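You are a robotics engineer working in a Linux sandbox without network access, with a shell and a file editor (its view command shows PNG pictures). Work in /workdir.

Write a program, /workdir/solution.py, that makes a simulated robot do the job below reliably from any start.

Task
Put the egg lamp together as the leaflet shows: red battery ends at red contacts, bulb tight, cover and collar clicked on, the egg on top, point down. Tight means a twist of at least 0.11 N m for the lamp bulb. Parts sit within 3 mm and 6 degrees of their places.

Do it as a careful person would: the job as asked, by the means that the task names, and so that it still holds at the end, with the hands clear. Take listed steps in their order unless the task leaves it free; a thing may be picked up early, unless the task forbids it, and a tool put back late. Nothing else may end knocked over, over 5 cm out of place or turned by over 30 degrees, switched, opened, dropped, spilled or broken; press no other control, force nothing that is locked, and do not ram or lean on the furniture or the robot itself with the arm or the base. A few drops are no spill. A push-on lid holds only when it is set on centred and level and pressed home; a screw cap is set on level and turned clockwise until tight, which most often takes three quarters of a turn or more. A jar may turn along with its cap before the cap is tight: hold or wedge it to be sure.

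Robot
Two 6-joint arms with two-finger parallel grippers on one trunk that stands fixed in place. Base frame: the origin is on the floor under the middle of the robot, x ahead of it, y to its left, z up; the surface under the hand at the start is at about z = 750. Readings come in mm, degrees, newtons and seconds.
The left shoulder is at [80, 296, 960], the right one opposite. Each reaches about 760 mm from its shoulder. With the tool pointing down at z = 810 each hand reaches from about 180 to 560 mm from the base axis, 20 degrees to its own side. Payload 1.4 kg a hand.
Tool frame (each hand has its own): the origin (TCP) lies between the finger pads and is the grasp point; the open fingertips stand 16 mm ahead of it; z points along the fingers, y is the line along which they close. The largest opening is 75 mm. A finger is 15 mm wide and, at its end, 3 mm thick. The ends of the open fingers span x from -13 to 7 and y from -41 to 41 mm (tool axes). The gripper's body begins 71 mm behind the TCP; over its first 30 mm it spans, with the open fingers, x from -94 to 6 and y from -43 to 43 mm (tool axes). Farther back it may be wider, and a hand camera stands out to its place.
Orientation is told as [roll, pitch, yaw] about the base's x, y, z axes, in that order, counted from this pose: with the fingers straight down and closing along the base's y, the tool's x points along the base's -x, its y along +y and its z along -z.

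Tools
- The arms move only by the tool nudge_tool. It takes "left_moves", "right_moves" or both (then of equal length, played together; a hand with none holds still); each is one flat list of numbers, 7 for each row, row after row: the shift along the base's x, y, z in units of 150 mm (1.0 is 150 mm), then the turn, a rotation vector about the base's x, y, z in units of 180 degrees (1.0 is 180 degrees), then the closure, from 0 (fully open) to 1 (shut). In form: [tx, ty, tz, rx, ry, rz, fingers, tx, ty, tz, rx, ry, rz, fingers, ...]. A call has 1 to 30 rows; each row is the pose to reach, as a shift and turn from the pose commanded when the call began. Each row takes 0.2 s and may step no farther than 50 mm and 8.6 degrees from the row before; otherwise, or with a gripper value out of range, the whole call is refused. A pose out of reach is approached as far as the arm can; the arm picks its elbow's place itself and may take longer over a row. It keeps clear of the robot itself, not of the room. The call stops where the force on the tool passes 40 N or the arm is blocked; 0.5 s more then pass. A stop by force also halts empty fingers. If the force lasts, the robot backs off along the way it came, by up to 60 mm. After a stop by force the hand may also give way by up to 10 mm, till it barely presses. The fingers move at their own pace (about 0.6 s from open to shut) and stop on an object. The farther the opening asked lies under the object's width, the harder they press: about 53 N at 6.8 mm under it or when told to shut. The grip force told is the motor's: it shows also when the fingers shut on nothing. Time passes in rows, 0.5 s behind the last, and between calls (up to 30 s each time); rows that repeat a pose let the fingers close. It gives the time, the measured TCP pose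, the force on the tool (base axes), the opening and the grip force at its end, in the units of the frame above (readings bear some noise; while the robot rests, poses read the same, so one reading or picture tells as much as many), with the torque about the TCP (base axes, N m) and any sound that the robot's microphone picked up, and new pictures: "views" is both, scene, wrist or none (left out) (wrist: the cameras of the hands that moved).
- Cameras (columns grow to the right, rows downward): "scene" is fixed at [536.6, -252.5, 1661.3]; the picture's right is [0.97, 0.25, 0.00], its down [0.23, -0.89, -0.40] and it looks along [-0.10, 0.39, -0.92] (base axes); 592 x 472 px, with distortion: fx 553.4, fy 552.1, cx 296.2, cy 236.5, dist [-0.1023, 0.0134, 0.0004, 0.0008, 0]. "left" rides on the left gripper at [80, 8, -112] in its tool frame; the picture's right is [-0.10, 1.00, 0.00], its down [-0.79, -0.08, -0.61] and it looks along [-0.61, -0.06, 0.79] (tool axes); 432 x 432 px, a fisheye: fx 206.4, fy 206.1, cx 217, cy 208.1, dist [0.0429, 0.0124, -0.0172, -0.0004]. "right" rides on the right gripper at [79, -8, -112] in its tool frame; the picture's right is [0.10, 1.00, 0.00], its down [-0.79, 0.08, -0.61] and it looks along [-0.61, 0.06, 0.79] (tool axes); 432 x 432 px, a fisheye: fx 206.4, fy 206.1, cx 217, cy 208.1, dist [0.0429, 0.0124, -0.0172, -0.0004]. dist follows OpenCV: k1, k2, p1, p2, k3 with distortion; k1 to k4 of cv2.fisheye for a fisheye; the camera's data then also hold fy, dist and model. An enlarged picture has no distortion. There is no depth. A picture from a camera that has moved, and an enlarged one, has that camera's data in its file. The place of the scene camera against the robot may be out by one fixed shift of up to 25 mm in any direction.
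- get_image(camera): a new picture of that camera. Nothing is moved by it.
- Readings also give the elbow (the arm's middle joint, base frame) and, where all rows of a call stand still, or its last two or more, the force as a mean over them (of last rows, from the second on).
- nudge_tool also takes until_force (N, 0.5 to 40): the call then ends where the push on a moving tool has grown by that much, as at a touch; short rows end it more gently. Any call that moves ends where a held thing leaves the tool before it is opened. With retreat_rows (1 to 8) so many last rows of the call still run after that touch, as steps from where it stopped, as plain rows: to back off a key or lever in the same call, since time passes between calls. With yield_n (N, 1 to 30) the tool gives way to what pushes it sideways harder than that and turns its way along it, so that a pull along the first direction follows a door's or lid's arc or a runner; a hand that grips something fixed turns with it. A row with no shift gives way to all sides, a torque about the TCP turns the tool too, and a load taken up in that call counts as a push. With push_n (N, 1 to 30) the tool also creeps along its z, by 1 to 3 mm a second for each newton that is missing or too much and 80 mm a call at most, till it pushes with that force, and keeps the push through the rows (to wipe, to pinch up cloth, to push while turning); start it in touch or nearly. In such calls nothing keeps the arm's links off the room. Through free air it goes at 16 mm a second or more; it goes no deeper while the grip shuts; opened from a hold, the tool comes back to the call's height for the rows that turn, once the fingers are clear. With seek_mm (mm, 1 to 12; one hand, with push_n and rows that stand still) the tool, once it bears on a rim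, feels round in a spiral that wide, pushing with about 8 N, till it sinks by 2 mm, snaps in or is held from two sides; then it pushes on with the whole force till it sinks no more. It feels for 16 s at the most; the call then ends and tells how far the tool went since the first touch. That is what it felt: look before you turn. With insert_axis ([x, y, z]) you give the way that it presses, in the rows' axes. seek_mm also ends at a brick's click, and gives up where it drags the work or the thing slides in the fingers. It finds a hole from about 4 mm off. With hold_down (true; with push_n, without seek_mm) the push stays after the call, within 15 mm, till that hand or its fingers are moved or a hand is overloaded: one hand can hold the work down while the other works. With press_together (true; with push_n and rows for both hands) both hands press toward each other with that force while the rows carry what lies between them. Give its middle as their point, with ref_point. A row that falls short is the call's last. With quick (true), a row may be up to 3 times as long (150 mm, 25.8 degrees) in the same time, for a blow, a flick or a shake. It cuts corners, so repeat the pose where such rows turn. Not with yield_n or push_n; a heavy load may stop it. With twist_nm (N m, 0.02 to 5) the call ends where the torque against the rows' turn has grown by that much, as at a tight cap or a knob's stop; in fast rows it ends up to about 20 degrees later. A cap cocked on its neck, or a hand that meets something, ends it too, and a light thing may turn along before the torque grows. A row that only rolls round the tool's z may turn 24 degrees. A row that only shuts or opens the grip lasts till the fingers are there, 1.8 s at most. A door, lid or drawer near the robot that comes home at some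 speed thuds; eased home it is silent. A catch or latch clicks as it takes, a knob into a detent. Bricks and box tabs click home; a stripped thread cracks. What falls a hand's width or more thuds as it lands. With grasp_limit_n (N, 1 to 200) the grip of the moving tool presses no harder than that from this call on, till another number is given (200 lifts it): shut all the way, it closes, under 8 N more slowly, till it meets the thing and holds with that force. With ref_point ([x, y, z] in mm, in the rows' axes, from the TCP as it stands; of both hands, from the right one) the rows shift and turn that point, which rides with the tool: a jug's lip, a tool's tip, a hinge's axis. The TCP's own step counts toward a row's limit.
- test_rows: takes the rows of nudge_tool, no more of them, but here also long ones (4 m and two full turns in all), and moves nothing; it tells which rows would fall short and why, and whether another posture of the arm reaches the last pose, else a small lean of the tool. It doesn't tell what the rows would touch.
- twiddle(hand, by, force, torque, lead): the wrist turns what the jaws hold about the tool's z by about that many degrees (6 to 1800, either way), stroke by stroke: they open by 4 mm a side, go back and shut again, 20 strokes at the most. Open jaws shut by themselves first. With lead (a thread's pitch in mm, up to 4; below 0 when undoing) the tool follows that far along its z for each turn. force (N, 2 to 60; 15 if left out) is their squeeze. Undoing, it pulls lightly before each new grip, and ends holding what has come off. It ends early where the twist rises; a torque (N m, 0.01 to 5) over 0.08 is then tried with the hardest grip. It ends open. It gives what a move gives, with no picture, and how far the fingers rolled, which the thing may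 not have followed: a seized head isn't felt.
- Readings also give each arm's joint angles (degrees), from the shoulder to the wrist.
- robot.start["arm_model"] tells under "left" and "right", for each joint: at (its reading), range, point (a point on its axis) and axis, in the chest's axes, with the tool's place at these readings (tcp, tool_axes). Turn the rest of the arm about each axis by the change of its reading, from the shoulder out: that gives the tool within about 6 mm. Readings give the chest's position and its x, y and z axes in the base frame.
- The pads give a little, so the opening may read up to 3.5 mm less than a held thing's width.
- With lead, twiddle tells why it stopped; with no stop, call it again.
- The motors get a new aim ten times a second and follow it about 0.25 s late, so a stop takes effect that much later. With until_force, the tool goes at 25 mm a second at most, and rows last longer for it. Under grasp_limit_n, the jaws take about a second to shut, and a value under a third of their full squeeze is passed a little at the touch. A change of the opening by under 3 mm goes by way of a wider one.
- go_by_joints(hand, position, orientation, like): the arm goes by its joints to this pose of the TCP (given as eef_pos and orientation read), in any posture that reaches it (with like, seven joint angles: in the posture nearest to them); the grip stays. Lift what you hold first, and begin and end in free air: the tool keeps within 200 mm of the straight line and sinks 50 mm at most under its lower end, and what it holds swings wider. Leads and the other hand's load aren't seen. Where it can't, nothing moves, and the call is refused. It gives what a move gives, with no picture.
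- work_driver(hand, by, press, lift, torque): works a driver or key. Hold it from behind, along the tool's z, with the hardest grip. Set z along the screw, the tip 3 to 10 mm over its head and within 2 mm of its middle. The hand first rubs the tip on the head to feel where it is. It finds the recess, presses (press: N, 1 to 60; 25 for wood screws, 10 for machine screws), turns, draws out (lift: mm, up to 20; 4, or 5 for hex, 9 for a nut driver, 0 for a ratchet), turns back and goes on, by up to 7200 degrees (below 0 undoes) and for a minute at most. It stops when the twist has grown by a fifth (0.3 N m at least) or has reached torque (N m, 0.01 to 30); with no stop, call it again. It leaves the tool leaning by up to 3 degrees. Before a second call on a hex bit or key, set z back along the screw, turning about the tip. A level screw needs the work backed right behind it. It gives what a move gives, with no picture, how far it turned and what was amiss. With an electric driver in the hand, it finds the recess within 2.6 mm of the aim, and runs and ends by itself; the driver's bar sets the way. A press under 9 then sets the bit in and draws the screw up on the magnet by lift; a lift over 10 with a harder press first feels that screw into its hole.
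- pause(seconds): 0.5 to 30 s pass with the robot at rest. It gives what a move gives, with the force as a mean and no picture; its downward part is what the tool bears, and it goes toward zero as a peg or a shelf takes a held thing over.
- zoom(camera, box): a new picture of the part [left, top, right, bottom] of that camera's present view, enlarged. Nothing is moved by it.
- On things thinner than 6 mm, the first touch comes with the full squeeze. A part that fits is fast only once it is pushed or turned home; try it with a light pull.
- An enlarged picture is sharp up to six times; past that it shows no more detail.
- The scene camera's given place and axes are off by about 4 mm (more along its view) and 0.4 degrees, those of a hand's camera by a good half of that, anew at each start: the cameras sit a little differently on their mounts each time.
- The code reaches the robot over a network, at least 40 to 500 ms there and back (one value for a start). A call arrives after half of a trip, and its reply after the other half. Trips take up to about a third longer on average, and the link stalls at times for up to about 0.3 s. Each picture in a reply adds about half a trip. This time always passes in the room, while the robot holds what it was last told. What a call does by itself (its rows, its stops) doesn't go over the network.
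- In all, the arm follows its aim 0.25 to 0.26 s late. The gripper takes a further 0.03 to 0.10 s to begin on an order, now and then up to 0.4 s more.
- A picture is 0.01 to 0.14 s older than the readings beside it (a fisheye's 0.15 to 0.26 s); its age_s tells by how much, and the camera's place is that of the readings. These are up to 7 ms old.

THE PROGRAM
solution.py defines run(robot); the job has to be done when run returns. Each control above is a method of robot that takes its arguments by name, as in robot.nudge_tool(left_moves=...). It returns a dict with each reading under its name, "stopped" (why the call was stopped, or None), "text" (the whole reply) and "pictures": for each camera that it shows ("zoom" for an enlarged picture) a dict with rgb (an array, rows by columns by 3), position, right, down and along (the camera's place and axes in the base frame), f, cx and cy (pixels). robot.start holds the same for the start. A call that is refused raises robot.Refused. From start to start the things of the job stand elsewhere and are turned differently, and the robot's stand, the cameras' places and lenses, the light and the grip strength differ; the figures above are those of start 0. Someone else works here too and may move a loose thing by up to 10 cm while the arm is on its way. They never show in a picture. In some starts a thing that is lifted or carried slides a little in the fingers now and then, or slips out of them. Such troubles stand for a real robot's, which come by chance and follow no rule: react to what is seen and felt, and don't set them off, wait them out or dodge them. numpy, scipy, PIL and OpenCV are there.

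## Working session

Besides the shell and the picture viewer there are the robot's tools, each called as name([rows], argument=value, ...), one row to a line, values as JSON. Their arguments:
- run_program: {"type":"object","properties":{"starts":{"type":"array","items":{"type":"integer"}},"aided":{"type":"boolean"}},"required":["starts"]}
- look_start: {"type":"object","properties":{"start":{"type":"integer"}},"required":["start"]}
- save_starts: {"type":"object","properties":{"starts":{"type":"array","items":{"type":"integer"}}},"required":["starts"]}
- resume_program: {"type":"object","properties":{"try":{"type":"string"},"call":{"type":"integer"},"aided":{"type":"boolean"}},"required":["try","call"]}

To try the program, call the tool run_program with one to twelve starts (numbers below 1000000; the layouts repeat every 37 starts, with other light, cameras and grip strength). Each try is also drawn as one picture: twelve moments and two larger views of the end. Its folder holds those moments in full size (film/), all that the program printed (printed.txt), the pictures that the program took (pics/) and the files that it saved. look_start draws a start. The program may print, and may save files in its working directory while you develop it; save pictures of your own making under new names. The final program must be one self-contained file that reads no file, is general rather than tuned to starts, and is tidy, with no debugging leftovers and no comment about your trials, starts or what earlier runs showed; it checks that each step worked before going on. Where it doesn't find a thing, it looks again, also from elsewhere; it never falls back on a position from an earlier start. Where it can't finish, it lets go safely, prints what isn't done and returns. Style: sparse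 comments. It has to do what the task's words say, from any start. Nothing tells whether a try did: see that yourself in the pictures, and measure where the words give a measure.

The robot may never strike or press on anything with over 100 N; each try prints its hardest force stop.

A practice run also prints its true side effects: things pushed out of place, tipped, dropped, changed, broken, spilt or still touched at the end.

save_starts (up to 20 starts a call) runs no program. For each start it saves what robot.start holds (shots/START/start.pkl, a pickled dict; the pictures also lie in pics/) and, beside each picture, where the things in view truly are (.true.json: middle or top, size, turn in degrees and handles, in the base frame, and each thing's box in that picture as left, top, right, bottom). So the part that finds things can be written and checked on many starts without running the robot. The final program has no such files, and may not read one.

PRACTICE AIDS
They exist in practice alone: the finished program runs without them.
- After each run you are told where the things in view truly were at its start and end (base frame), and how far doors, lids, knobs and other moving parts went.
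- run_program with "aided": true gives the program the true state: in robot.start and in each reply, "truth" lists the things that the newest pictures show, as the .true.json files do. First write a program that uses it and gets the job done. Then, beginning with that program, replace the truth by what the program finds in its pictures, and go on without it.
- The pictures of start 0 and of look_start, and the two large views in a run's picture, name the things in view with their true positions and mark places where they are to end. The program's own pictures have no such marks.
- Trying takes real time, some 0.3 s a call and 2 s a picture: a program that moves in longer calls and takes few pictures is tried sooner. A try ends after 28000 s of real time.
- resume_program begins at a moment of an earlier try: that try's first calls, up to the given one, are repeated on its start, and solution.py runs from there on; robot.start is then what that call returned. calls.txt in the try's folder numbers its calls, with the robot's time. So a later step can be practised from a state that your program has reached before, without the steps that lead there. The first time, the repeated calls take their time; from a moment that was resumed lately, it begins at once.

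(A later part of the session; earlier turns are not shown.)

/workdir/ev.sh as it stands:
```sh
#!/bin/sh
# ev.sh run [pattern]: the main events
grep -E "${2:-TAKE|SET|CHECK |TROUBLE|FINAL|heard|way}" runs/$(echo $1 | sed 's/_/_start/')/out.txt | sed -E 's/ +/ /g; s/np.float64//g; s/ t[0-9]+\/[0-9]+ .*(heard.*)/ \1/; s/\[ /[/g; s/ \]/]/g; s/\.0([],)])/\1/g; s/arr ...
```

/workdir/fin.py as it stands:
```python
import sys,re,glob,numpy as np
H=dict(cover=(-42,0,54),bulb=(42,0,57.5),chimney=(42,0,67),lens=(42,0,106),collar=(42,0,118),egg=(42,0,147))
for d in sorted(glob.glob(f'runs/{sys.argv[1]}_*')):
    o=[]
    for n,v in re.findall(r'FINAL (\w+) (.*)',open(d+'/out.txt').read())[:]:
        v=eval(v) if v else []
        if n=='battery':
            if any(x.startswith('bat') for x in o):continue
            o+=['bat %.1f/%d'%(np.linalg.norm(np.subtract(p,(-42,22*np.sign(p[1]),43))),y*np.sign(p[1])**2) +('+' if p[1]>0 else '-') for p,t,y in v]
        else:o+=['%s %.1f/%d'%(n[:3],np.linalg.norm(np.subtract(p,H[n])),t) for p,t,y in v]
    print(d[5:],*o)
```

run_program(starts=[72,73,71,70,69,68,65,57,160,119,83,109], aided=true)

```text
start 72: the program ran to its end; ended at 984 s after 416 calls; force stops 0; side effects: none; picture: runs/025_start72/film.png
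truly, at the start (base frame, mm): egg lamp base middle [723.0, -24.0, 774.0], turned 48.0 degrees; battery middle [384.0, 106.0, 774.0], turned -40.0 degrees; battery middle [422.0, 152.0, 774.0], turned -40.0 degrees; lamp chimney middle [632.0, 177.0, 797.0], turned 55.0 degrees; lens middle [543.0, 156.0, 769.0], turned -35.0 degrees; white duck egg middle [445.0, -46.0, 781.0], turned -145.0 degrees; battery cover middle [423.0, 266.0, 781.0], turned -99.0 degrees; lamp bulb middle [418.0, 35.0, 784.0], turned 174.0 degrees; rubber collar middle [598.0, 67.0, 769.0], turned 164.0 degrees; lamp parts board middle [520.0, 145.0, 765.0], turned -40.0 degrees
truly, at the end (base frame, mm): egg lamp base middle [572.0, -139.0, 774.0], turned 118.0 degrees; battery middle [572.0, -187.0, 793.0], turned -62.0 degrees; battery middle [610.0, -165.0, 793.0], turned 118.0 degrees; lamp chimney middle [552.0, -102.0, 817.0], turned 25.0 degrees; lens middle [552.0, -101.0, 856.0], turned -60.0 degrees; white duck egg middle [552.0, -102.0, 897.0], turned -152.0 degrees; battery cover middle [591.0, -176.0, 804.0], turned -63.0 degrees; rubber collar middle [552.0, -102.0, 868.0], turned 125.0 degrees; partly peeled egg middle [265.0, 843.0, 884.0], turned 32.0 degrees; wide aluminium pot middle [222.0, 840.0, 838.0], turned -45.0 degrees
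truly, parts that move: kitchen scale tare button slides from 0 (shut) to 2 (open) mm: -0 at the start, -0 to -0 on the way, -0 at the end; timer dial turns from 0 (shut) to 355 (open) degrees: 0 at the start, 0 to 0 on the way, 0 at the end

start 73: the program ran to its end; ended at 808 s after 329 calls; force stops 0; side effects: none; picture: runs/025_start73/film.png
truly, at the start (base frame, mm): egg lamp base middle [663.0, -164.0, 774.0], turned -157.0 degrees; battery middle [334.0, -19.0, 774.0], turned -33.0 degrees; battery middle [367.0, 31.0, 774.0], turned -33.0 degrees; lamp chimney middle [546.0, 122.0, 797.0], turned -121.0 degrees; lens middle [431.0, 109.0, 769.0], turned -143.0 degrees; white duck egg middle [447.0, -116.0, 789.0], turned -152.0 degrees; battery cover middle [341.0, 156.0, 780.0], turned -158.0 degrees; lamp bulb middle [392.0, -30.0, 784.0], turned -125.0 degrees; rubber collar middle [529.0, -12.0, 769.0], turned -33.0 degrees; lamp parts board middle [465.0, 36.0, 765.0], turned -33.0 degrees
truly, at the end (base frame, mm): egg lamp base middle [553.0, -206.0, 774.0], turned -138.0 degrees; battery middle [599.0, -195.0, 793.0], turned 42.0 degrees; battery middle [569.0, -162.0, 793.0], turned -137.0 degrees; lamp chimney middle [522.0, -234.0, 817.0], turned 174.0 degrees; lens middle [522.0, -234.0, 856.0], turned 174.0 degrees; white duck egg middle [522.0, -234.0, 897.0], turned 168.0 degrees; battery cover middle [584.0, -178.0, 804.0], turned -138.0 degrees; lamp bulb middle [522.0, -234.0, 808.0], turned -23.0 degrees; rubber collar middle [522.0, -234.0, 868.0], turned -56.0 degrees; boiled egg middle [324.0, 660.0, 838.0], turned -119.0 degrees; boiled egg middle [271.0, 688.0, 853.0], turned 164.0 degrees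; boiled egg middle [341.0, 715.0, 840.0], turned -44.0 degrees; wide aluminium pot middle [186.0, 734.0, 838.0], turned -45.0 degrees; speckled boiled egg middle [290.0, 779.0, 860.0], turned 127.0 degrees
truly, parts that move: kitchen scale tare button slides from 0 (shut) to 2 (open) mm: -0 at the start, -0 to -0 on the way, -0 at the end; timer dial turns from 0 (shut) to 355 (open) degrees: 0 at the start, 0 to 0 on the way, 0 at the end

start 71: the program ran to its end; ended at 802 s after 327 calls; force stops 0; side effects: none; picture: runs/025_start71/film.png
truly, at the start (base frame, mm): egg lamp base middle [714.0, -107.0, 774.0], turned -117.0 degrees; battery middle [292.0, 4.0, 774.0], turned -33.0 degrees; battery middle [325.0, 54.0, 774.0], turned -33.0 degrees; lamp chimney middle [562.0, 14.0, 794.0], turned -58.0 degrees; lens middle [476.0, 120.0, 769.0], turned 150.0 degrees; white duck egg middle [418.0, -30.0, 789.0], turned 89.0 degrees; battery cover middle [315.0, 183.0, 781.0], turned 105.0 degrees; lamp bulb middle [334.0, -54.0, 784.0], turned 162.0 degrees; rubber collar middle [460.0, 42.0, 769.0], turned -125.0 degrees; lamp parts board middle [424.0, 58.0, 765.0], turned -33.0 degrees
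truly, at the end (base frame, mm): egg lamp base middle [535.0, -220.0, 774.0], turned 142.0 degrees; lamp chimney middle [502.0, -194.0, 817.0], turned -62.0 degrees; lens middle [502.0, -195.0, 856.0], turned 128.0 degrees; white duck egg middle [502.0, -194.0, 897.0], turned 50.0 degrees; battery cover middle [568.0, -246.0, 804.0], turned -38.0 degrees; lamp bulb middle [502.0, -194.0, 808.0], turned -51.0 degrees; rubber collar middle [502.0, -194.0, 868.0], turned -150.0 degrees; boiled egg middle [225.0, 668.0, 857.0], turned 115.0 degrees; boiled egg middle [181.0, 657.0, 857.0], turned -151.0 degrees; boiled egg middle [271.0, 688.0, 853.0], turned 164.0 degrees; boiled egg middle [178.0, 699.0, 848.0], turned 10.0 degrees; boiled egg middle [224.0, 714.0, 848.0], turned 141.0 degrees; partly peeled egg middle [229.0, 737.0, 884.0], turned 32.0 degrees; boiled egg middle [299.0, 727.0, 850.0], turned -144.0 degrees; boiled egg middle [256.0, 746.0, 848.0], turned 152.0 degrees; boiled egg middle [103.0, 706.0, 850.0], turned 30.0 degrees
truly, parts that move: timer dial turns from 0 (shut) to 355 (open) degrees: 0 at the start, 0 to 0 on the way, 0 at the end; kitchen scale tare button slides from 0 (shut) to 2 (open) mm: -0 at the start, -0 to -0 on the way, -0 at the end

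start 70: the program ran to its end; ended at 716 s after 310 calls; force stops 0; side effects: none; picture: runs/025_start70/film.png
truly, at the start (base frame, mm): egg lamp base middle [634.0, 6.0, 774.0], turned 52.0 degrees; battery middle [292.0, 128.0, 774.0], turned -52.0 degrees; battery middle [339.0, 165.0, 774.0], turned -52.0 degrees; lamp chimney middle [550.0, 128.0, 797.0], turned -52.0 degrees; lens middle [522.0, 206.0, 769.0], turned 69.0 degrees; white duck egg middle [405.0, 13.0, 790.0], turned -52.0 degrees; battery cover middle [385.0, 243.0, 784.0], turned 31.0 degrees; lamp bulb middle [363.0, 99.0, 784.0], turned 107.0 degrees; rubber collar middle [475.0, 61.0, 769.0], turned 2.0 degrees; lamp parts board middle [434.0, 138.0, 765.0], turned -52.0 degrees; egg lamp leaflet middle [718.0, 290.0, 883.0], turned -40.0 degrees
truly, at the end (base frame, mm): egg lamp base middle [505.0, -122.0, 774.0], turned 120.0 degrees; battery middle [507.0, -169.0, 793.0], turned -60.0 degrees; battery middle [545.0, -147.0, 793.0], turned 121.0 degrees; lamp chimney middle [484.0, -87.0, 817.0], turned -92.0 degrees; lens middle [484.0, -87.0, 856.0], turned 21.0 degrees; white duck egg middle [484.0, -87.0, 897.0], turned -78.0 degrees; battery cover middle [526.0, -159.0, 804.0], turned -60.0 degrees; lamp bulb middle [484.0, -86.0, 808.0], turned -97.0 degrees; rubber collar middle [484.0, -87.0, 868.0], turned 8.0 degrees; partly peeled egg middle [194.0, 843.0, 884.0], turned 32.0 degrees; lamp parts board middle [434.0, 138.0, 765.0], turned -52.0 degrees; wide aluminium pot middle [151.0, 840.0, 838.0], turned -45.0 degrees
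truly, parts that move: kitchen scale tare button slides from 0 (shut) to 2 (open) mm: -0 at the start, -0 to -0 on the way, -0 at the end; timer dial turns from 0 (shut) to 355 (open) degrees: 0 at the start, 0 to 0 on the way, 0 at the end

start 69: the program ran to its end; ended at 845 s after 332 calls; force stops 0; side effects: none; picture: runs/025_start69/film.png
truly, at the start (base frame, mm): egg lamp base middle [697.0, -17.0, 774.0], turned -21.0 degrees; battery middle [320.0, 72.0, 774.0], turned -45.0 degrees; battery middle [363.0, 115.0, 774.0], turned -45.0 degrees; lamp chimney middle [569.0, 160.0, 797.0], turned -46.0 degrees; lens middle [339.0, 219.0, 761.0], turned -69.0 degrees; white duck egg middle [445.0, -28.0, 790.0], turned -45.0 degrees; battery cover middle [481.0, 197.0, 784.0], turned -37.0 degrees; lamp bulb middle [380.0, -52.0, 776.0], turned -130.0 degrees; rubber collar middle [513.0, 39.0, 769.0], turned -45.0 degrees; lamp parts board middle [460.0, 99.0, 765.0], turned -45.0 degrees; egg lamp leaflet middle [750.0, 224.0, 883.0], turned -46.0 degrees
truly, at the end (base frame, mm): egg lamp base middle [525.0, -158.0, 774.0], turned 134.0 degrees; battery middle [569.0, -173.0, 793.0], turned 134.0 degrees; battery middle [539.0, -203.0, 793.0], turned -46.0 degrees; lamp chimney middle [497.0, -129.0, 817.0], turned -65.0 degrees; lens middle [497.0, -129.0, 856.0], turned -104.0 degrees; white duck egg middle [497.0, -129.0, 897.0], turned -54.0 degrees; battery cover middle [555.0, -188.0, 804.0], turned -46.0 degrees; lamp bulb middle [496.0, -128.0, 808.0], turned 30.0 degrees; rubber collar middle [497.0, -129.0, 868.0], turned -63.0 degrees; boiled egg middle [201.0, 689.0, 851.0], turned -171.0 degrees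; boiled egg middle [255.0, 706.0, 847.0], turned 60.0 degrees; boiled egg middle [155.0, 692.0, 860.0], turned -56.0 degrees; boiled egg middle [181.0, 728.0, 857.0], turned -151.0 degrees; boiled egg middle [225.0, 738.0, 857.0], turned 115.0 degrees; partly peeled egg middle [230.0, 807.0, 884.0], turned 32.0 degrees; wide aluminium pot middle [186.0, 804.0, 838.0], turned -45.0 degrees
truly, parts that move: timer dial turns from 0 (shut) to 355 (open) degrees: 0 at the start, 0 to 0 on the way, 0 at the end; kitchen scale tare button slides from 0 (shut) to 2 (open) mm: -0 at the start, -0 to -0 on the way, -0 at the end

start 68: the program ran to its end; ended at 625 s after 269 calls; force stops 0; side effects: none; picture: runs/025_start68/film.png
truly, at the start (base frame, mm): egg lamp base middle [606.0, -48.0, 774.0], turned -153.0 degrees; battery middle [278.0, 63.0, 774.0], turned -42.0 degrees; battery middle [318.0, 108.0, 774.0], turned -42.0 degrees; lamp chimney middle [451.0, 178.0, 797.0], turned 74.0 degrees; lens middle [390.0, 73.0, 769.0], turned -140.0 degrees; white duck egg middle [409.0, -30.0, 790.0], turned -42.0 degrees; battery cover middle [341.0, 260.0, 781.0], turned 176.0 degrees; lamp bulb middle [305.0, 2.0, 784.0], turned -2.0 degrees; rubber collar middle [472.0, 41.0, 769.0], turned -42.0 degrees; lamp parts board middle [415.0, 98.0, 765.0], turned -42.0 degrees; egg lamp leaflet middle [676.0, 240.0, 883.0], turned -47.0 degrees
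truly, at the end (base frame, mm): egg lamp base middle [490.0, -138.0, 774.0], turned -138.0 degrees; battery middle [535.0, -127.0, 793.0], turned 42.0 degrees; battery middle [505.0, -94.0, 793.0], turned -137.0 degrees; lamp chimney middle [459.0, -167.0, 817.0], turned 34.0 degrees; lens middle [459.0, -166.0, 856.0], turned -173.0 degrees; white duck egg middle [459.0, -166.0, 897.0], turned -53.0 degrees; battery cover middle [521.0, -110.0, 804.0], turned 43.0 degrees; lamp bulb middle [459.0, -167.0, 808.0], turned 140.0 degrees; rubber collar middle [459.0, -167.0, 868.0], turned -52.0 degrees; wide aluminium pot middle [116.0, 804.0, 838.0], turned -45.0 degrees; lamp parts board middle [415.0, 98.0, 765.0], turned -42.0 degrees
truly, parts that move: timer dial turns from 0 (shut) to 355 (open) degrees: 0 at the start, 0 to 0 on the way, 0 at the end; kitchen scale tare button slides from 0 (shut) to 2 (open) mm: -0 at the start, -0 to -0 on the way, -0 at the end

start 65: the program ran to its end; ended at 732 s after 324 calls; force stops 0; side effects: none; picture: runs/025_start65/film.png
truly, at the start (base frame, mm): egg lamp base middle [550.0, -89.0, 774.0], turned -97.0 degrees; battery middle [247.0, 85.0, 774.0], turned -40.0 degrees; battery middle [285.0, 132.0, 774.0], turned -40.0 degrees; lamp chimney middle [444.0, 197.0, 797.0], turned -57.0 degrees; lens middle [374.0, 107.0, 769.0], turned -40.0 degrees; white duck egg middle [338.0, -38.0, 789.0], turned -174.0 degrees; battery cover middle [327.0, 221.0, 784.0], turned 131.0 degrees; lamp bulb middle [313.0, 72.0, 784.0], turned 106.0 degrees; rubber collar middle [442.0, 70.0, 769.0], turned -40.0 degrees; lamp parts board middle [383.0, 125.0, 765.0], turned -40.0 degrees
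truly, at the end (base frame, mm): egg lamp base middle [477.0, -131.0, 774.0], turned 154.0 degrees; battery middle [504.0, -168.0, 793.0], turned -26.0 degrees; battery middle [523.0, -129.0, 793.0], turned 154.0 degrees; lamp chimney middle [439.0, -112.0, 817.0], turned -100.0 degrees; lens middle [438.0, -112.0, 856.0], turned -62.0 degrees; white duck egg middle [438.0, -112.0, 897.0], turned 166.0 degrees; battery cover middle [515.0, -149.0, 804.0], turned -26.0 degrees; lamp bulb middle [439.0, -112.0, 807.0], turned -106.0 degrees; rubber collar middle [439.0, -112.0, 868.0], turned -29.0 degrees; wide aluminium pot middle [115.0, 805.0, 838.0], turned -45.0 degrees; lamp parts board middle [383.0, 132.0, 765.0], turned -39.0 degrees
truly, parts that move: timer dial turns from 0 (shut) to 355 (open) degrees: 0 at the start, 0 to 0 on the way, 0 at the end; kitchen scale tare button slides from 0 (shut) to 2 (open) mm: -0 at the start, -0 to -0 on the way, -0 at the end

start 57: the program ran to its end; ended at 816 s after 303 calls; force stops 0; side effects: none; picture: runs/025_start57/film.png
truly, at the start (base frame, mm): egg lamp base middle [600.0, -54.0, 774.0], turned 32.0 degrees; battery middle [276.0, 89.0, 774.0], turned -47.0 degrees; battery middle [320.0, 130.0, 774.0], turned -47.0 degrees; lamp chimney middle [544.0, 95.0, 797.0], turned -150.0 degrees; lens middle [485.0, 171.0, 769.0], turned 76.0 degrees; white duck egg middle [378.0, -52.0, 789.0], turned -125.0 degrees; battery cover middle [365.0, 222.0, 784.0], turned -152.0 degrees; lamp bulb middle [315.0, 4.0, 784.0], turned 17.0 degrees; rubber collar middle [484.0, 36.0, 769.0], turned -97.0 degrees; lamp parts board middle [416.0, 111.0, 765.0], turned -47.0 degrees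; egg lamp leaflet middle [676.0, 258.0, 883.0], turned -44.0 degrees
truly, at the end (base frame, mm): egg lamp base middle [487.0, -166.0, 774.0], turned 123.0 degrees; battery middle [492.0, -214.0, 793.0], turned -57.0 degrees; battery middle [527.0, -188.0, 793.0], turned 123.0 degrees; lamp chimney middle [464.0, -131.0, 817.0], turned -168.0 degrees; lens middle [463.0, -131.0, 856.0], turned 31.0 degrees; white duck egg middle [464.0, -131.0, 897.0], turned -157.0 degrees; battery cover middle [510.0, -201.0, 804.0], turned 123.0 degrees; lamp bulb middle [464.0, -131.0, 808.0], turned 173.0 degrees; rubber collar middle [464.0, -131.0, 868.0], turned -115.0 degrees; boiled egg middle [130.0, 689.0, 851.0], turned -171.0 degrees; boiled egg middle [84.0, 692.0, 860.0], turned -56.0 degrees; boiled egg middle [111.0, 728.0, 857.0], turned -151.0 degrees; boiled egg middle [228.0, 797.0, 850.0], turned -144.0 degrees; boiled egg middle [70.0, 746.0, 850.0], turned -52.0 degrees; boiled egg middle [107.0, 770.0, 848.0], turned 10.0 degrees; boiled egg middle [-10.0, 710.0, 848.0], turned 171.0 degrees
truly, parts that move: timer dial turns from 0 (shut) to 355 (open) degrees: 0 at the start, 0 to 0 on the way, 0 at the end; kitchen scale tare button slides from 0 (shut) to 2 (open) mm: -0 at the start, -0 to -0 on the way, -0 at the end

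start 160: the program ran to its end; ended at 1018 s after 426 calls; force stops 0; side effects: none; picture: runs/025_start160/film.png
truly, at the start (base frame, mm): egg lamp base middle [708.0, -8.0, 774.0], turned 34.0 degrees; battery middle [356.0, 108.0, 774.0], turned -45.0 degrees; battery middle [398.0, 150.0, 774.0], turned -45.0 degrees; lamp chimney middle [583.0, 147.0, 797.0], turned -50.0 degrees; lens middle [484.0, 117.0, 769.0], turned -45.0 degrees; white duck egg middle [525.0, 1.0, 789.0], turned -124.0 degrees; battery cover middle [346.0, 309.0, 776.0], turned 124.0 degrees; lamp bulb middle [438.0, 67.0, 784.0], turned -10.0 degrees; rubber collar middle [548.0, 74.0, 769.0], turned -45.0 degrees; lamp parts board middle [495.0, 134.0, 765.0], turned -45.0 degrees
truly, at the end (base frame, mm): egg lamp base middle [539.0, -89.0, 774.0], turned 50.0 degrees; battery middle [495.0, -109.0, 793.0], turned -130.0 degrees; battery middle [529.0, -136.0, 793.0], turned 50.0 degrees; lamp chimney middle [567.0, -57.0, 817.0], turned -76.0 degrees; lens middle [567.0, -57.0, 856.0], turned -69.0 degrees; white duck egg middle [567.0, -57.0, 897.0], turned -144.0 degrees; battery cover middle [512.0, -122.0, 804.0], turned 50.0 degrees; lamp bulb middle [566.0, -57.0, 808.0], turned 150.0 degrees; rubber collar middle [567.0, -57.0, 868.0], turned -31.0 degrees; boiled egg middle [260.0, 774.0, 857.0], turned 115.0 degrees; boiled egg middle [307.0, 794.0, 853.0], turned 164.0 degrees; boiled egg middle [260.0, 820.0, 848.0], turned 141.0 degrees; partly peeled egg middle [265.0, 843.0, 884.0], turned 32.0 degrees; boiled egg middle [334.0, 833.0, 850.0], turned -144.0 degrees; wide aluminium pot middle [222.0, 840.0, 838.0], turned -45.0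 degrees; boiled egg middle [292.0, 852.0, 848.0], turned 152.0 degrees
truly, parts that move: timer dial turns from 0 (shut) to 355 (open) degrees: 0 at the start, 0 to 0 on the way, 0 at the end; kitchen scale tare button slides from 0 (shut) to 2 (open) mm: -0 at the start, -0 to -0 on the way, -0 at the end

start 119: the program ran to its end; ended at 791 s after 312 calls; force stops 0; side effects: none; picture: runs/025_start119/film.png
truly, at the start (base frame, mm): egg lamp base middle [695.0, -25.0, 774.0], turned -19.0 degrees; battery middle [299.0, 57.0, 774.0], turned -43.0 degrees; battery middle [340.0, 101.0, 774.0], turned -43.0 degrees; lamp chimney middle [520.0, 122.0, 797.0], turned -102.0 degrees; lens middle [427.0, 71.0, 769.0], turned -43.0 degrees; white duck egg middle [431.0, -80.0, 789.0], turned -43.0 degrees; battery cover middle [386.0, 185.0, 784.0], turned -98.0 degrees; lamp bulb middle [342.0, -11.0, 784.0], turned -163.0 degrees; rubber collar middle [493.0, 31.0, 769.0], turned -43.0 degrees; lamp parts board middle [437.0, 89.0, 765.0], turned -43.0 degrees
truly, at the end (base frame, mm): egg lamp base middle [529.0, -181.0, 774.0], turned 121.0 degrees; battery middle [570.0, -205.0, 793.0], turned 121.0 degrees; battery middle [532.0, -228.0, 793.0], turned -59.0 degrees; lamp chimney middle [508.0, -146.0, 817.0], turned -129.0 degrees; lens middle [508.0, -146.0, 856.0], turned -66.0 degrees; white duck egg middle [508.0, -146.0, 897.0], turned -86.0 degrees; battery cover middle [551.0, -217.0, 804.0], turned 121.0 degrees; lamp bulb middle [508.0, -145.0, 808.0], turned -5.0 degrees; rubber collar middle [508.0, -146.0, 868.0], turned -58.0 degrees; boiled egg middle [155.0, 692.0, 860.0], turned -56.0 degrees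; boiled egg middle [181.0, 728.0, 857.0], turned -151.0 degrees; boiled egg middle [61.0, 710.0, 848.0], turned 171.0 degrees; wide aluminium pot middle [186.0, 804.0, 838.0], turned -45.0 degrees
truly, parts that move: timer dial turns from 0 (shut) to 355 (open) degrees: 0 at the start, 0 to 0 on the way, 0 at the end; kitchen scale tare button slides from 0 (shut) to 2 (open) mm: -0 at the start, -0 to -0 on the way, -0 at the end

start 83: the program ran to its end; ended at 842 s after 365 calls; force stops 0; side effects: none; picture: runs/025_start83/film.png
truly, at the start (base frame, mm): egg lamp base middle [682.0, -30.0, 774.0], turned 18.0 degrees; battery middle [313.0, 81.0, 774.0], turned -37.0 degrees; battery middle [348.0, 130.0, 774.0], turned -37.0 degrees; lamp chimney middle [551.0, 182.0, 797.0], turned 49.0 degrees; lens middle [424.0, 149.0, 769.0], turned -113.0 degrees; white duck egg middle [436.0, -53.0, 789.0], turned 57.0 degrees; battery cover middle [351.0, 237.0, 782.0], turned 33.0 degrees; lamp bulb middle [405.0, 0.0, 784.0], turned 30.0 degrees; rubber collar middle [508.0, 47.0, 769.0], turned -108.0 degrees; lamp parts board middle [447.0, 128.0, 765.0], turned -37.0 degrees; egg lamp leaflet middle [742.0, 277.0, 883.0], turned -53.0 degrees
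truly, at the end (base frame, mm): egg lamp base middle [543.0, -170.0, 774.0], turned 128.0 degrees; lamp chimney middle [517.0, -137.0, 817.0], turned 15.0 degrees; lens middle [517.0, -137.0, 856.0], turned -142.0 degrees; white duck egg middle [517.0, -137.0, 897.0], turned 26.0 degrees; battery cover middle [568.0, -203.0, 804.0], turned -52.0 degrees; lamp bulb middle [517.0, -137.0, 808.0], turned 179.0 degrees; rubber collar middle [517.0, -137.0, 868.0], turned -113.0 degrees; partly peeled egg middle [229.0, 807.0, 884.0], turned 32.0 degrees; wide aluminium pot middle [186.0, 805.0, 838.0], turned -45.0 degrees; speckled boiled egg middle [289.0, 850.0, 860.0], turned 127.0 degrees; lamp parts board middle [447.0, 128.0, 765.0], turned -37.0 degrees
truly, parts that move: timer dial turns from 0 (shut) to 355 (open) degrees: 0 at the start, 0 to 0 on the way, 0 at the end; kitchen scale tare button slides from 0 (shut) to 2 (open) mm: -0 at the start, -0 to -0 on the way, -0 at the end

start 109: the program ran to its end; ended at 1064 s after 434 calls; force stops 0; side effects: none; picture: runs/025_start109/film.png
truly, at the start (base frame, mm): egg lamp base middle [723.0, -24.0, 774.0], turned 48.0 degrees; battery middle [384.0, 106.0, 774.0], turned -40.0 degrees; battery middle [422.0, 152.0, 774.0], turned -40.0 degrees; lamp chimney middle [632.0, 177.0, 797.0], turned 55.0 degrees; lens middle [543.0, 156.0, 769.0], turned -35.0 degrees; white duck egg middle [445.0, -46.0, 781.0], turned -145.0 degrees; battery cover middle [423.0, 266.0, 781.0], turned -99.0 degrees; lamp bulb middle [418.0, 35.0, 784.0], turned 174.0 degrees; rubber collar middle [598.0, 66.0, 769.0], turned 164.0 degrees; lamp parts board middle [520.0, 145.0,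 765.0], turned -40.0 degrees
truly, at the end (base frame, mm): egg lamp base middle [585.0, -140.0, 774.0], turned 121.0 degrees; lamp chimney middle [564.0, -104.0, 817.0], turned 14.0 degrees; lens middle [564.0, -105.0, 856.0], turned -54.0 degrees; white duck egg middle [564.0, -104.0, 897.0], turned 177.0 degrees; battery cover middle [607.0, -176.0, 804.0], turned -60.0 degrees; rubber collar middle [564.0, -104.0, 868.0], turned 129.0 degrees; boiled egg middle [236.0, 725.0, 851.0], turned -171.0 degrees; boiled egg middle [190.0, 727.0, 860.0], turned -56.0 degrees; boiled egg middle [217.0, 763.0, 857.0], turned -151.0 degrees; boiled egg middle [260.0, 774.0, 857.0], turned 115.0 degrees; boiled egg middle [307.0, 794.0, 853.0], turned 164.0 degrees; boiled egg middle [214.0, 805.0, 848.0], turned 10.0 degrees; boiled egg middle [260.0, 820.0, 848.0], turned 141.0 degrees; partly peeled egg middle [265.0, 843.0, 884.0], turned 32.0 degrees; boiled egg middle [334.0, 833.0, 850.0], turned -144.0 degrees; wide aluminium pot middle [222.0, 840.0, 838.0], turned -45.0 degrees
truly, parts that move: timer dial turns from 0 (shut) to 355 (open) degrees: 0 at the start, 0 to 0 on the way, 0 at the end; kitchen scale tare button slides from 0 (shut) to 2 (open) mm: -0 at the start, -0 to -0 on the way, -0 at the end
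```

```bash
cd /workdir; ./py fin.py 025; for s in 72 73 71 70 69 68 65 57 160 119 83 109; do echo "== $s"; ./ev.sh 025_$s "TROUBLE|FAILED|thud|pop|REFIND|RUB.*False" 100; done
```

```text
025_start109 col 0.6/0 bat 1.3/-180+ bat 0.6/0- len 1.2/0 cov 0.4/0 chi 0.6/0 egg 0.6/1 bul 0.8/0
025_start119 col 1.2/0 bat 0.9/0- bat 0.4/-180+ len 1.2/0 cov 0.4/0 chi 1.2/0 egg 1.2/1 bul 0.8/0
025_start160 col 1.0/0 bat 1.9/-180+ bat 0.7/0- len 1.0/0 cov 0.8/0 chi 1.0/0 egg 1.0/1 bul 0.5/0
025_start57 col 0.2/0 bat 1.0/-180+ bat 1.8/0- len 1.2/0 cov 0.2/0 chi 0.2/0 egg 0.2/0 bul 0.5/0
025_start65 col 0.6/0 bat 1.6/-180+ bat 1.5/0- len 1.4/0 cov 0.5/0 chi 0.6/0 egg 1.4/2 bul 0.8/0
025_start68 col 0.9/0 bat 1.2/-180+ bat 1.6/1- len 0.2/0 cov 0.2/0 chi 0.9/0 egg 0.2/1 bul 1.0/0
025_start69 col 1.7/0 bat 1.0/0- bat 0.8/-180+ len 1.7/0 cov 0.8/0 chi 1.7/0 egg 1.7/1 bul 0.6/0
025_start70 col 1.4/0 bat 0.4/-180+ bat 0.3/1- len 1.4/0 cov 0.6/0 chi 1.4/0 egg 1.4/0 bul 0.6/0
025_start71 col 0.2/0 bat 1.7/0- bat 1.5/-180+ len 0.8/0 cov 0.2/0 chi 0.2/0 egg 0.2/0 bul 0.5/0
025_start72 col 0.3/0 bat 0.6/-180+ bat 1.4/0- len 0.9/0 cov 0.7/0 chi 0.3/0 egg 0.3/1 bul 0.6/0
025_start73 col 0.2/0 bat 0.8/-180+ bat 0.7/1- len 0.2/0 cov 0.2/0 chi 0.2/0 egg 0.2/0 bul 0.5/0
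025_start83 col 0.2/0 bat 0.6/-179+ bat 2.3/0- len 0.2/0 cov 0.8/0 chi 0.2/0 egg 0.2/0 bul 0.5/0
== 72
== 73
 103 TROUBLE the bulb is not to be found
 107 REFIND bulb nofit |err [-71.5 -65.1 1.8] tilt 0.1 true [464, 35, 784] t157 y22.0
== 71
 219 TROUBLE the chimney is not to be found
 221 REFIND chimney nofit |err [-37.2 53.1 5.3] tilt 16.2 true [600, -38, 789] t0 y-58.0
== 70
== 69
== 68
== 65
 112 TROUBLE the cover is not to be found
 115 REFIND cover nofit |err [-21.8 -25.4 1.] tilt 0.5 true [346, 197, 784] t0 y51.0
== 57
== 160
 121 TROUBLE the cover is not to be found
 124 REFIND cover nofit |err [-62.3 11.3 2.1] tilt 0.8 true [407, 299, 776] t0 y123.0
== 119
 26 TROUBLE the base is not to be found
 28 REFIND base nofit |err [49.2 44.1 0.5] tilt 0.0 true [645, -70, 774] t0 y-20.0
== 83
 239 TROUBLE stopped in row 9 (left hand): the held thing left the tool; the commanded pose is now t
 244 REFIND chimney nofit |err [-8.3 -10.8 30.7] tilt 0.6 true [550, 180, 817] t0 y50.0
== 109
 330 TROUBLE stopped in row 6 (right hand): the held thing left the tool; the commanded pose is now 
 336 REFIND lens nofit |err [0.4 1.9 16.9] tilt 0.2 true [491, 90, 769] t0 y-45.0
```

```bash
cd /workdir && cat mk.sh && ./mk.sh final && wc solution.py && awk 'length>120' solution.py | wc -l && grep -n "open(\|pickle\|np.load\|np.save\|imwrite\|truth" solution.py; grep -n "print(" solution.py
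```

```text
#!/bin/sh
# mk.sh [exp] [statefile] -> solution.py with harness ; mk.sh final -> clean
cd /workdir
if [ "$1" = final ]; then cat src/*.py > solution.py; else cat src/*.py exp/harness.py ${1:+exp/$1.py} > solution.py; fi
[ -n "$2" ] && python3 -c "import base64,zlib;print('STATE=',base64.b64encode(zlib.compress(open('$2','rb').read())))" >> solution.py
python3 -m py_compile solution.py
 2074 11560 93301 solution.py
0
1024:    def open(self, width):
1602:        arm.open(opening)
2015:                arm.open(arm.width + 12)
2065:        print("The lamp is put together.")
2068:        print("Not put in place: %s (%s)." % (", ".join(missing), trouble))
2074:        print("The hands are not clear: %s." % trouble)
```

```bash
cd /workdir && wc -l src/*.py && cat src/l_job.py
```

```text
  140 src/a_kin.py
   69 src/b_cam.py
  202 src/c_shape.py
  148 src/d_parts.py
  214 src/e_fit.py
  257 src/f_world.py
  215 src/g_see.py
  145 src/h_plan.py
  154 src/i_survey.py
  190 src/j_hands.py
  102 src/k_base.py
  238 src/l_job.py
 2074 total


# ---------------------------------------------------------------- the job

HOMES = {"cover": pose((BAY_X, 0, 54.5)), "bulb": pose(SOCKET + 64 * UP), "chimney": pose(SOCKET + 67 * UP),
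         "lens": pose(SOCKET + 106 * UP), "collar": pose(SOCKET + 117.5 * UP), "egg": pose(SOCKET + 147 * UP)}
BULB_TIGHT = pose(SOCKET + 58 * UP)
SEEN_WITHIN = {"battery": (9, 7, 11), "bulb": (4, 4, 12), "chimney": (4, 4, 9), "egg": (3, 4, 4.5)}
PRESSED_AT = {"cover": (7.3, 52), "collar": (11, 43)}


class Job(Mover):
    """Puts the lamp together."""

    workplace = None

    def draw_base_near(self):
        """Slide the base to where the right hand reaches it well, unless it still stands there."""
        def cost_at(T):
            return self.base_cost(apply(T, [SOCKET]), yaw_of(T))[0]

        def distance_from(way, part):
            return min(self.base.shape.bounds.distance(apply(inv(T), part.skin())).min() for T in way)

        if self.workplace is not None and cost_at(self.base.T) < cost_at(self.workplace) * 1.3 + 4:
            return
        for _ in range(8):
            best, clear_way = self.base_way(self.others(self.base, *self.parts))
            if clear_way is None or cost_at(self.base.T) < cost_at(clear_way[-1]) * 1.2 + 1.5:
                break
            for arm in self.laden():
                self.lay_aside(arm)
            cost, way = self.base_way(self.others(self.base, *self.mounted))
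            if cost > best + 2.5:
                part = min(self.loose(), key=lambda p: distance_from(clear_way, p))
                if self.move_aside(part, clear_way[-1] @ dict(self.steps())[part]):
                    continue
            if way is None or norm(difference(way[-1], self.base.T)) < 25:
                break
            if not self.drag_base(self.right, way, self.base_grips()[:1], 35):
                self.tow_base()
        self.workplace = self.base.T

    def laden(self):
        return [arm for arm in (self.right, self.left) if arm.load]

    def resting_places(self, part):
        """Free places on the board, in its frame, where the part can be left for a while."""
        def free(T):
            skin = apply(self.board.T @ T, part.shape.skin)
            return self.gap(skin[skin[:, 2] > TABLE + 13], part, self.board) > 12

        fittings = self.board.shape.skin[self.board.shape.skin[:, 2] > BOARD_TOP + 1]
        spots = [p for p in lattice((0, 0, BOARD_TOP), 170, 15) if abs(p[0]) < 85 and abs(p[1]) < 115]
        spots.sort(key=lambda p: span("right", apply(self.board.T, p)))
        places = list(filter(free, [pose(EGG_RING + 40 * UP)] * (part.name == "egg")))
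        for rest in part.kind.rests[part.name == "egg":2]:
            for R, height in rest[::1 + len(rest) // 7]:
                found = []
                for T in (pose(p + height * UP, R) for p in spots):
                    if len(found) < (5 if len(rest) == 1 else 3) and all(norm((T - F)[:3, 3]) > 35 for F in found):
                        if part.shape.bounds.distance(apply(inv(T), fittings)).min() > 3 and free(T):
                            found.append(T)
                places += found
        return places

    def lay_aside(self, arm, *preferred):
        choices = (preferred, self.resting_places(arm.load), [inv(self.board.T) @ arm.load.taken_from[-1]])
        self.use(arm)
        for slant, places in product((0, -5, 5, -10, 10), choices):
            options = [(self.leaving_stand(arm, self.board.T @ place, slant), place) for place in places]
            if any(stand for stand, _ in options):
                stand, place = min(options, key=lambda option: option[0].cost if option[0] else math.inf)
                self.set_down(arm, self.board, place, stand, 17)
                self.release(arm, stand.opening)
                return
        self.put_back(arm)

    def put_back(self, arm):
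        self.travel(arm, shifted(arm.picked_at, 20 * UP))
        arm.slide(arm.picked_at, step=3, rest=2)
        self.release(arm, arm.width + 8)

    def move_aside(self, part, goal, bound=90.0):
        """Begin the best way to the goal over one or two resting places, unless it costs more than the bound."""
        def toll(T):
            tried = [norm((T - old)[:3, 3]) < 10 and T[:3, 2] @ old[:3, 2] > 0.9 for old in part.taken_from + [part.T]]
            return 5 + 6 * (abs(T[2, 2] - goal[2, 2]) > 0.5) + 10 * sum(tried)

        here, there, best = self.ways_to_hold(part, part.T), self.ways_to_hold(part, goal), None
        places = self.resting_places(part)
        stops = [(toll(self.board.T @ place), self.ways_to_hold(part, self.board.T @ place)) for place in places]
        last_stops = [(cost + transfer(ways, there).cost, ways) for cost, ways in stops] + [(0, there)]
        for place, (cost, ways) in zip(places, stops):
            first = transfer(here, ways)
            cost += first.cost + min(transfer(ways, onward).cost + rest for rest, onward in last_stops)
            if cost < bound:
                bound, best = cost, (first, place)
        if best:
            self.pick(part, best[0])
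            self.lay_aside(best[0].arm, best[1])
        return bool(best)

    def make_room(self, part):
        """Move the nearest loose neighbour of a part away from it."""
        gaps = {p: p.shape.distance(apply(inv(p.T), part.skin())).min() for p in self.loose() if p is not part}
        neighbour = min(gaps, key=gaps.get, default=None)
        if neighbour is None or gaps[neighbour] > 60:
            return False
        return self.move_aside(neighbour, self.base.T @ dict(self.steps())[neighbour])

    def fetch(self, part, home):
        """Take the part up in a grip in which it can be left at its home; returns the arm and its stand there."""
        for _ in range(5):
            for arm in self.laden():
                stand = arm.load is part and self.leaving_stand(arm, self.base.T @ home)
                if stand:
                    return arm, stand
                self.lay_aside(arm)
            direct = transfer(self.ways_to_hold(part, part.T), self.ways_to_hold(part, self.base.T @ home))
            if direct.cost > 6 and self.move_aside(part, self.base.T @ home, min(direct.cost, 90)):
                continue
            if direct.arm:
                self.pick(part, direct)
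            elif not self.make_room(part):
                break
        raise Trouble("no hand can bring the %s to its place" % part.name, part)

    def sits(self, part, home):
        """Whether the part was last seen in its place, as nearly as a picture can tell."""
        if part not in self.mounted:
            return False
        seen, (sideways, high, lean) = self.mounted[part], SEEN_WITHIN.get(part.name, (4, 4, 5))
        off = seen[:3, 3] - home[:3, 3]
        lowest = -9 if part.name == "bulb" else -4
        return norm(off[:2]) < sideways and lowest < off[2] < high and angle(seen[:3, 2], home[:3, 2]) < lean

    def mount(self, part, home):
        if not self.sits(part, home):
            self.draw_base_near()
            arm, stand = self.fetch(part, home)
            self.use(arm)
            self.sounds.clear()
            self.set_down(arm, self.base, home, stand, RISE[part.name])
            if part.name in PRESSED_AT:
                self.click_home(arm)
            if part.name == "egg":
                self.nestle(arm)
            self.release(arm, stand.opening)
            self.mounted[part] = inv(self.base.T) @ part.T
            if not (self.inspect(arm, part) and self.sits(part, home)) and not self.look_again(part):
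                raise Lost(part)
            if part.name == "egg":
                self.look_from_both_sides(part)
            if not self.sits(part, home):
                raise Trouble("the %s does not sit right" % part.name)
        if part.name in PRESSED_AT and not self.clicked():
            self.press(self.right, part, *PRESSED_AT[part.name])
        if part.name == "bulb":
            home = BULB_TIGHT
            self.screw(self.right, part)
            if not self.sits(part, home):
                raise Trouble("the bulb sticks before it is home")
        self.mounted[part] = home
        self.fixed.append(part)
        self.sounds.clear()

    def free_hands(self):
        """Get the hands clear of whatever they touch; returns the things that they no longer hold."""
        dropped = []
        for arm in (self.right, self.left):
            arm.relax()
            if arm.load:
                arm.play([arm.command], 3)
                arm.load.T = arm.T @ arm.grasp
            if arm.load and (arm.load not in self.loose() or not arm.holding()):
                dropped, arm.load = dropped + [arm.load], None
            if not arm.load and not arm.opening:
                arm.open(arm.width + 12)
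            if self.gap(apply(arm.T, self.skin_of(arm)), arm.load) < 8:
                arm.slide(shifted(arm.T, 30 * UP) if arm.load else backed(arm.T, 35), step=5, rest=2)
            arm.realign()
        return dropped

    def recover(self, trouble):
        dropped = self.free_hands()
        for part, home in self.steps():
            if part in dropped and norm((self.base.T @ home - part.T)[:2, 3]) < 30:
                self.mounted.setdefault(part, home)  # it may have fallen into its place: look there first
        for thing in dict.fromkeys(trouble.to_seek + dropped):
            if thing not in (self.left.load, self.right.load):
                self.refind(thing)

    def steps(self):
        named = {part.name: part for part in self.parts}
        bays = [pose((BAY_X, bay * BAY_Y, 43), ry(math.copysign(90, red))) for bay, red in self.redness.items()]
        batteries = [part for part in self.parts if part.name == "battery"]
        return list(zip(batteries, bays)) + [(named[name], home) for name, home in HOMES.items()]

    def persist(self, action, *arguments):
        trouble = None
        for _ in range(7):
            try:
                if trouble:
                    self.recover(trouble)
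                return action(*arguments)
            except Trouble as new:
                trouble = new
        raise trouble

    def work(self):
        self.persist(self.survey)
        self.persist(self.draw_base_near)
        for part, home in self.steps():
            self.persist(self.take_stock)
            self.persist(self.mount, part, home)

    def withdraw(self):
        for arm in self.laden():
            self.lay_aside(arm)
        for arm in (self.right, self.left):
            self.park(arm)


def run(robot):
    job = Job(robot)
    try:
        job.work()
        print("The lamp is put together.")
    except Trouble as trouble:
        missing = [part.name for part, _ in job.steps() if part not in job.fixed]
        print("Not put in place: %s (%s)." % (", ".join(missing), trouble))
    try:
        if len(job.fixed) < len(job.parts):
            job.persist(job.free_hands)
        job.persist(job.withdraw)
    except Trouble as trouble:
        print("The hands are not clear: %s." % trouble)
```

```bash
cd /workdir && cp solution.py tmp/final_026.py && cp -r src tmp/src_026 && md5sum solution.py && df -h . | tail -1
```

```text
9699a0e796972ed034ad42fc63754920  solution.py
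/dev/vda        252G  8.1G   74G  10% /
```

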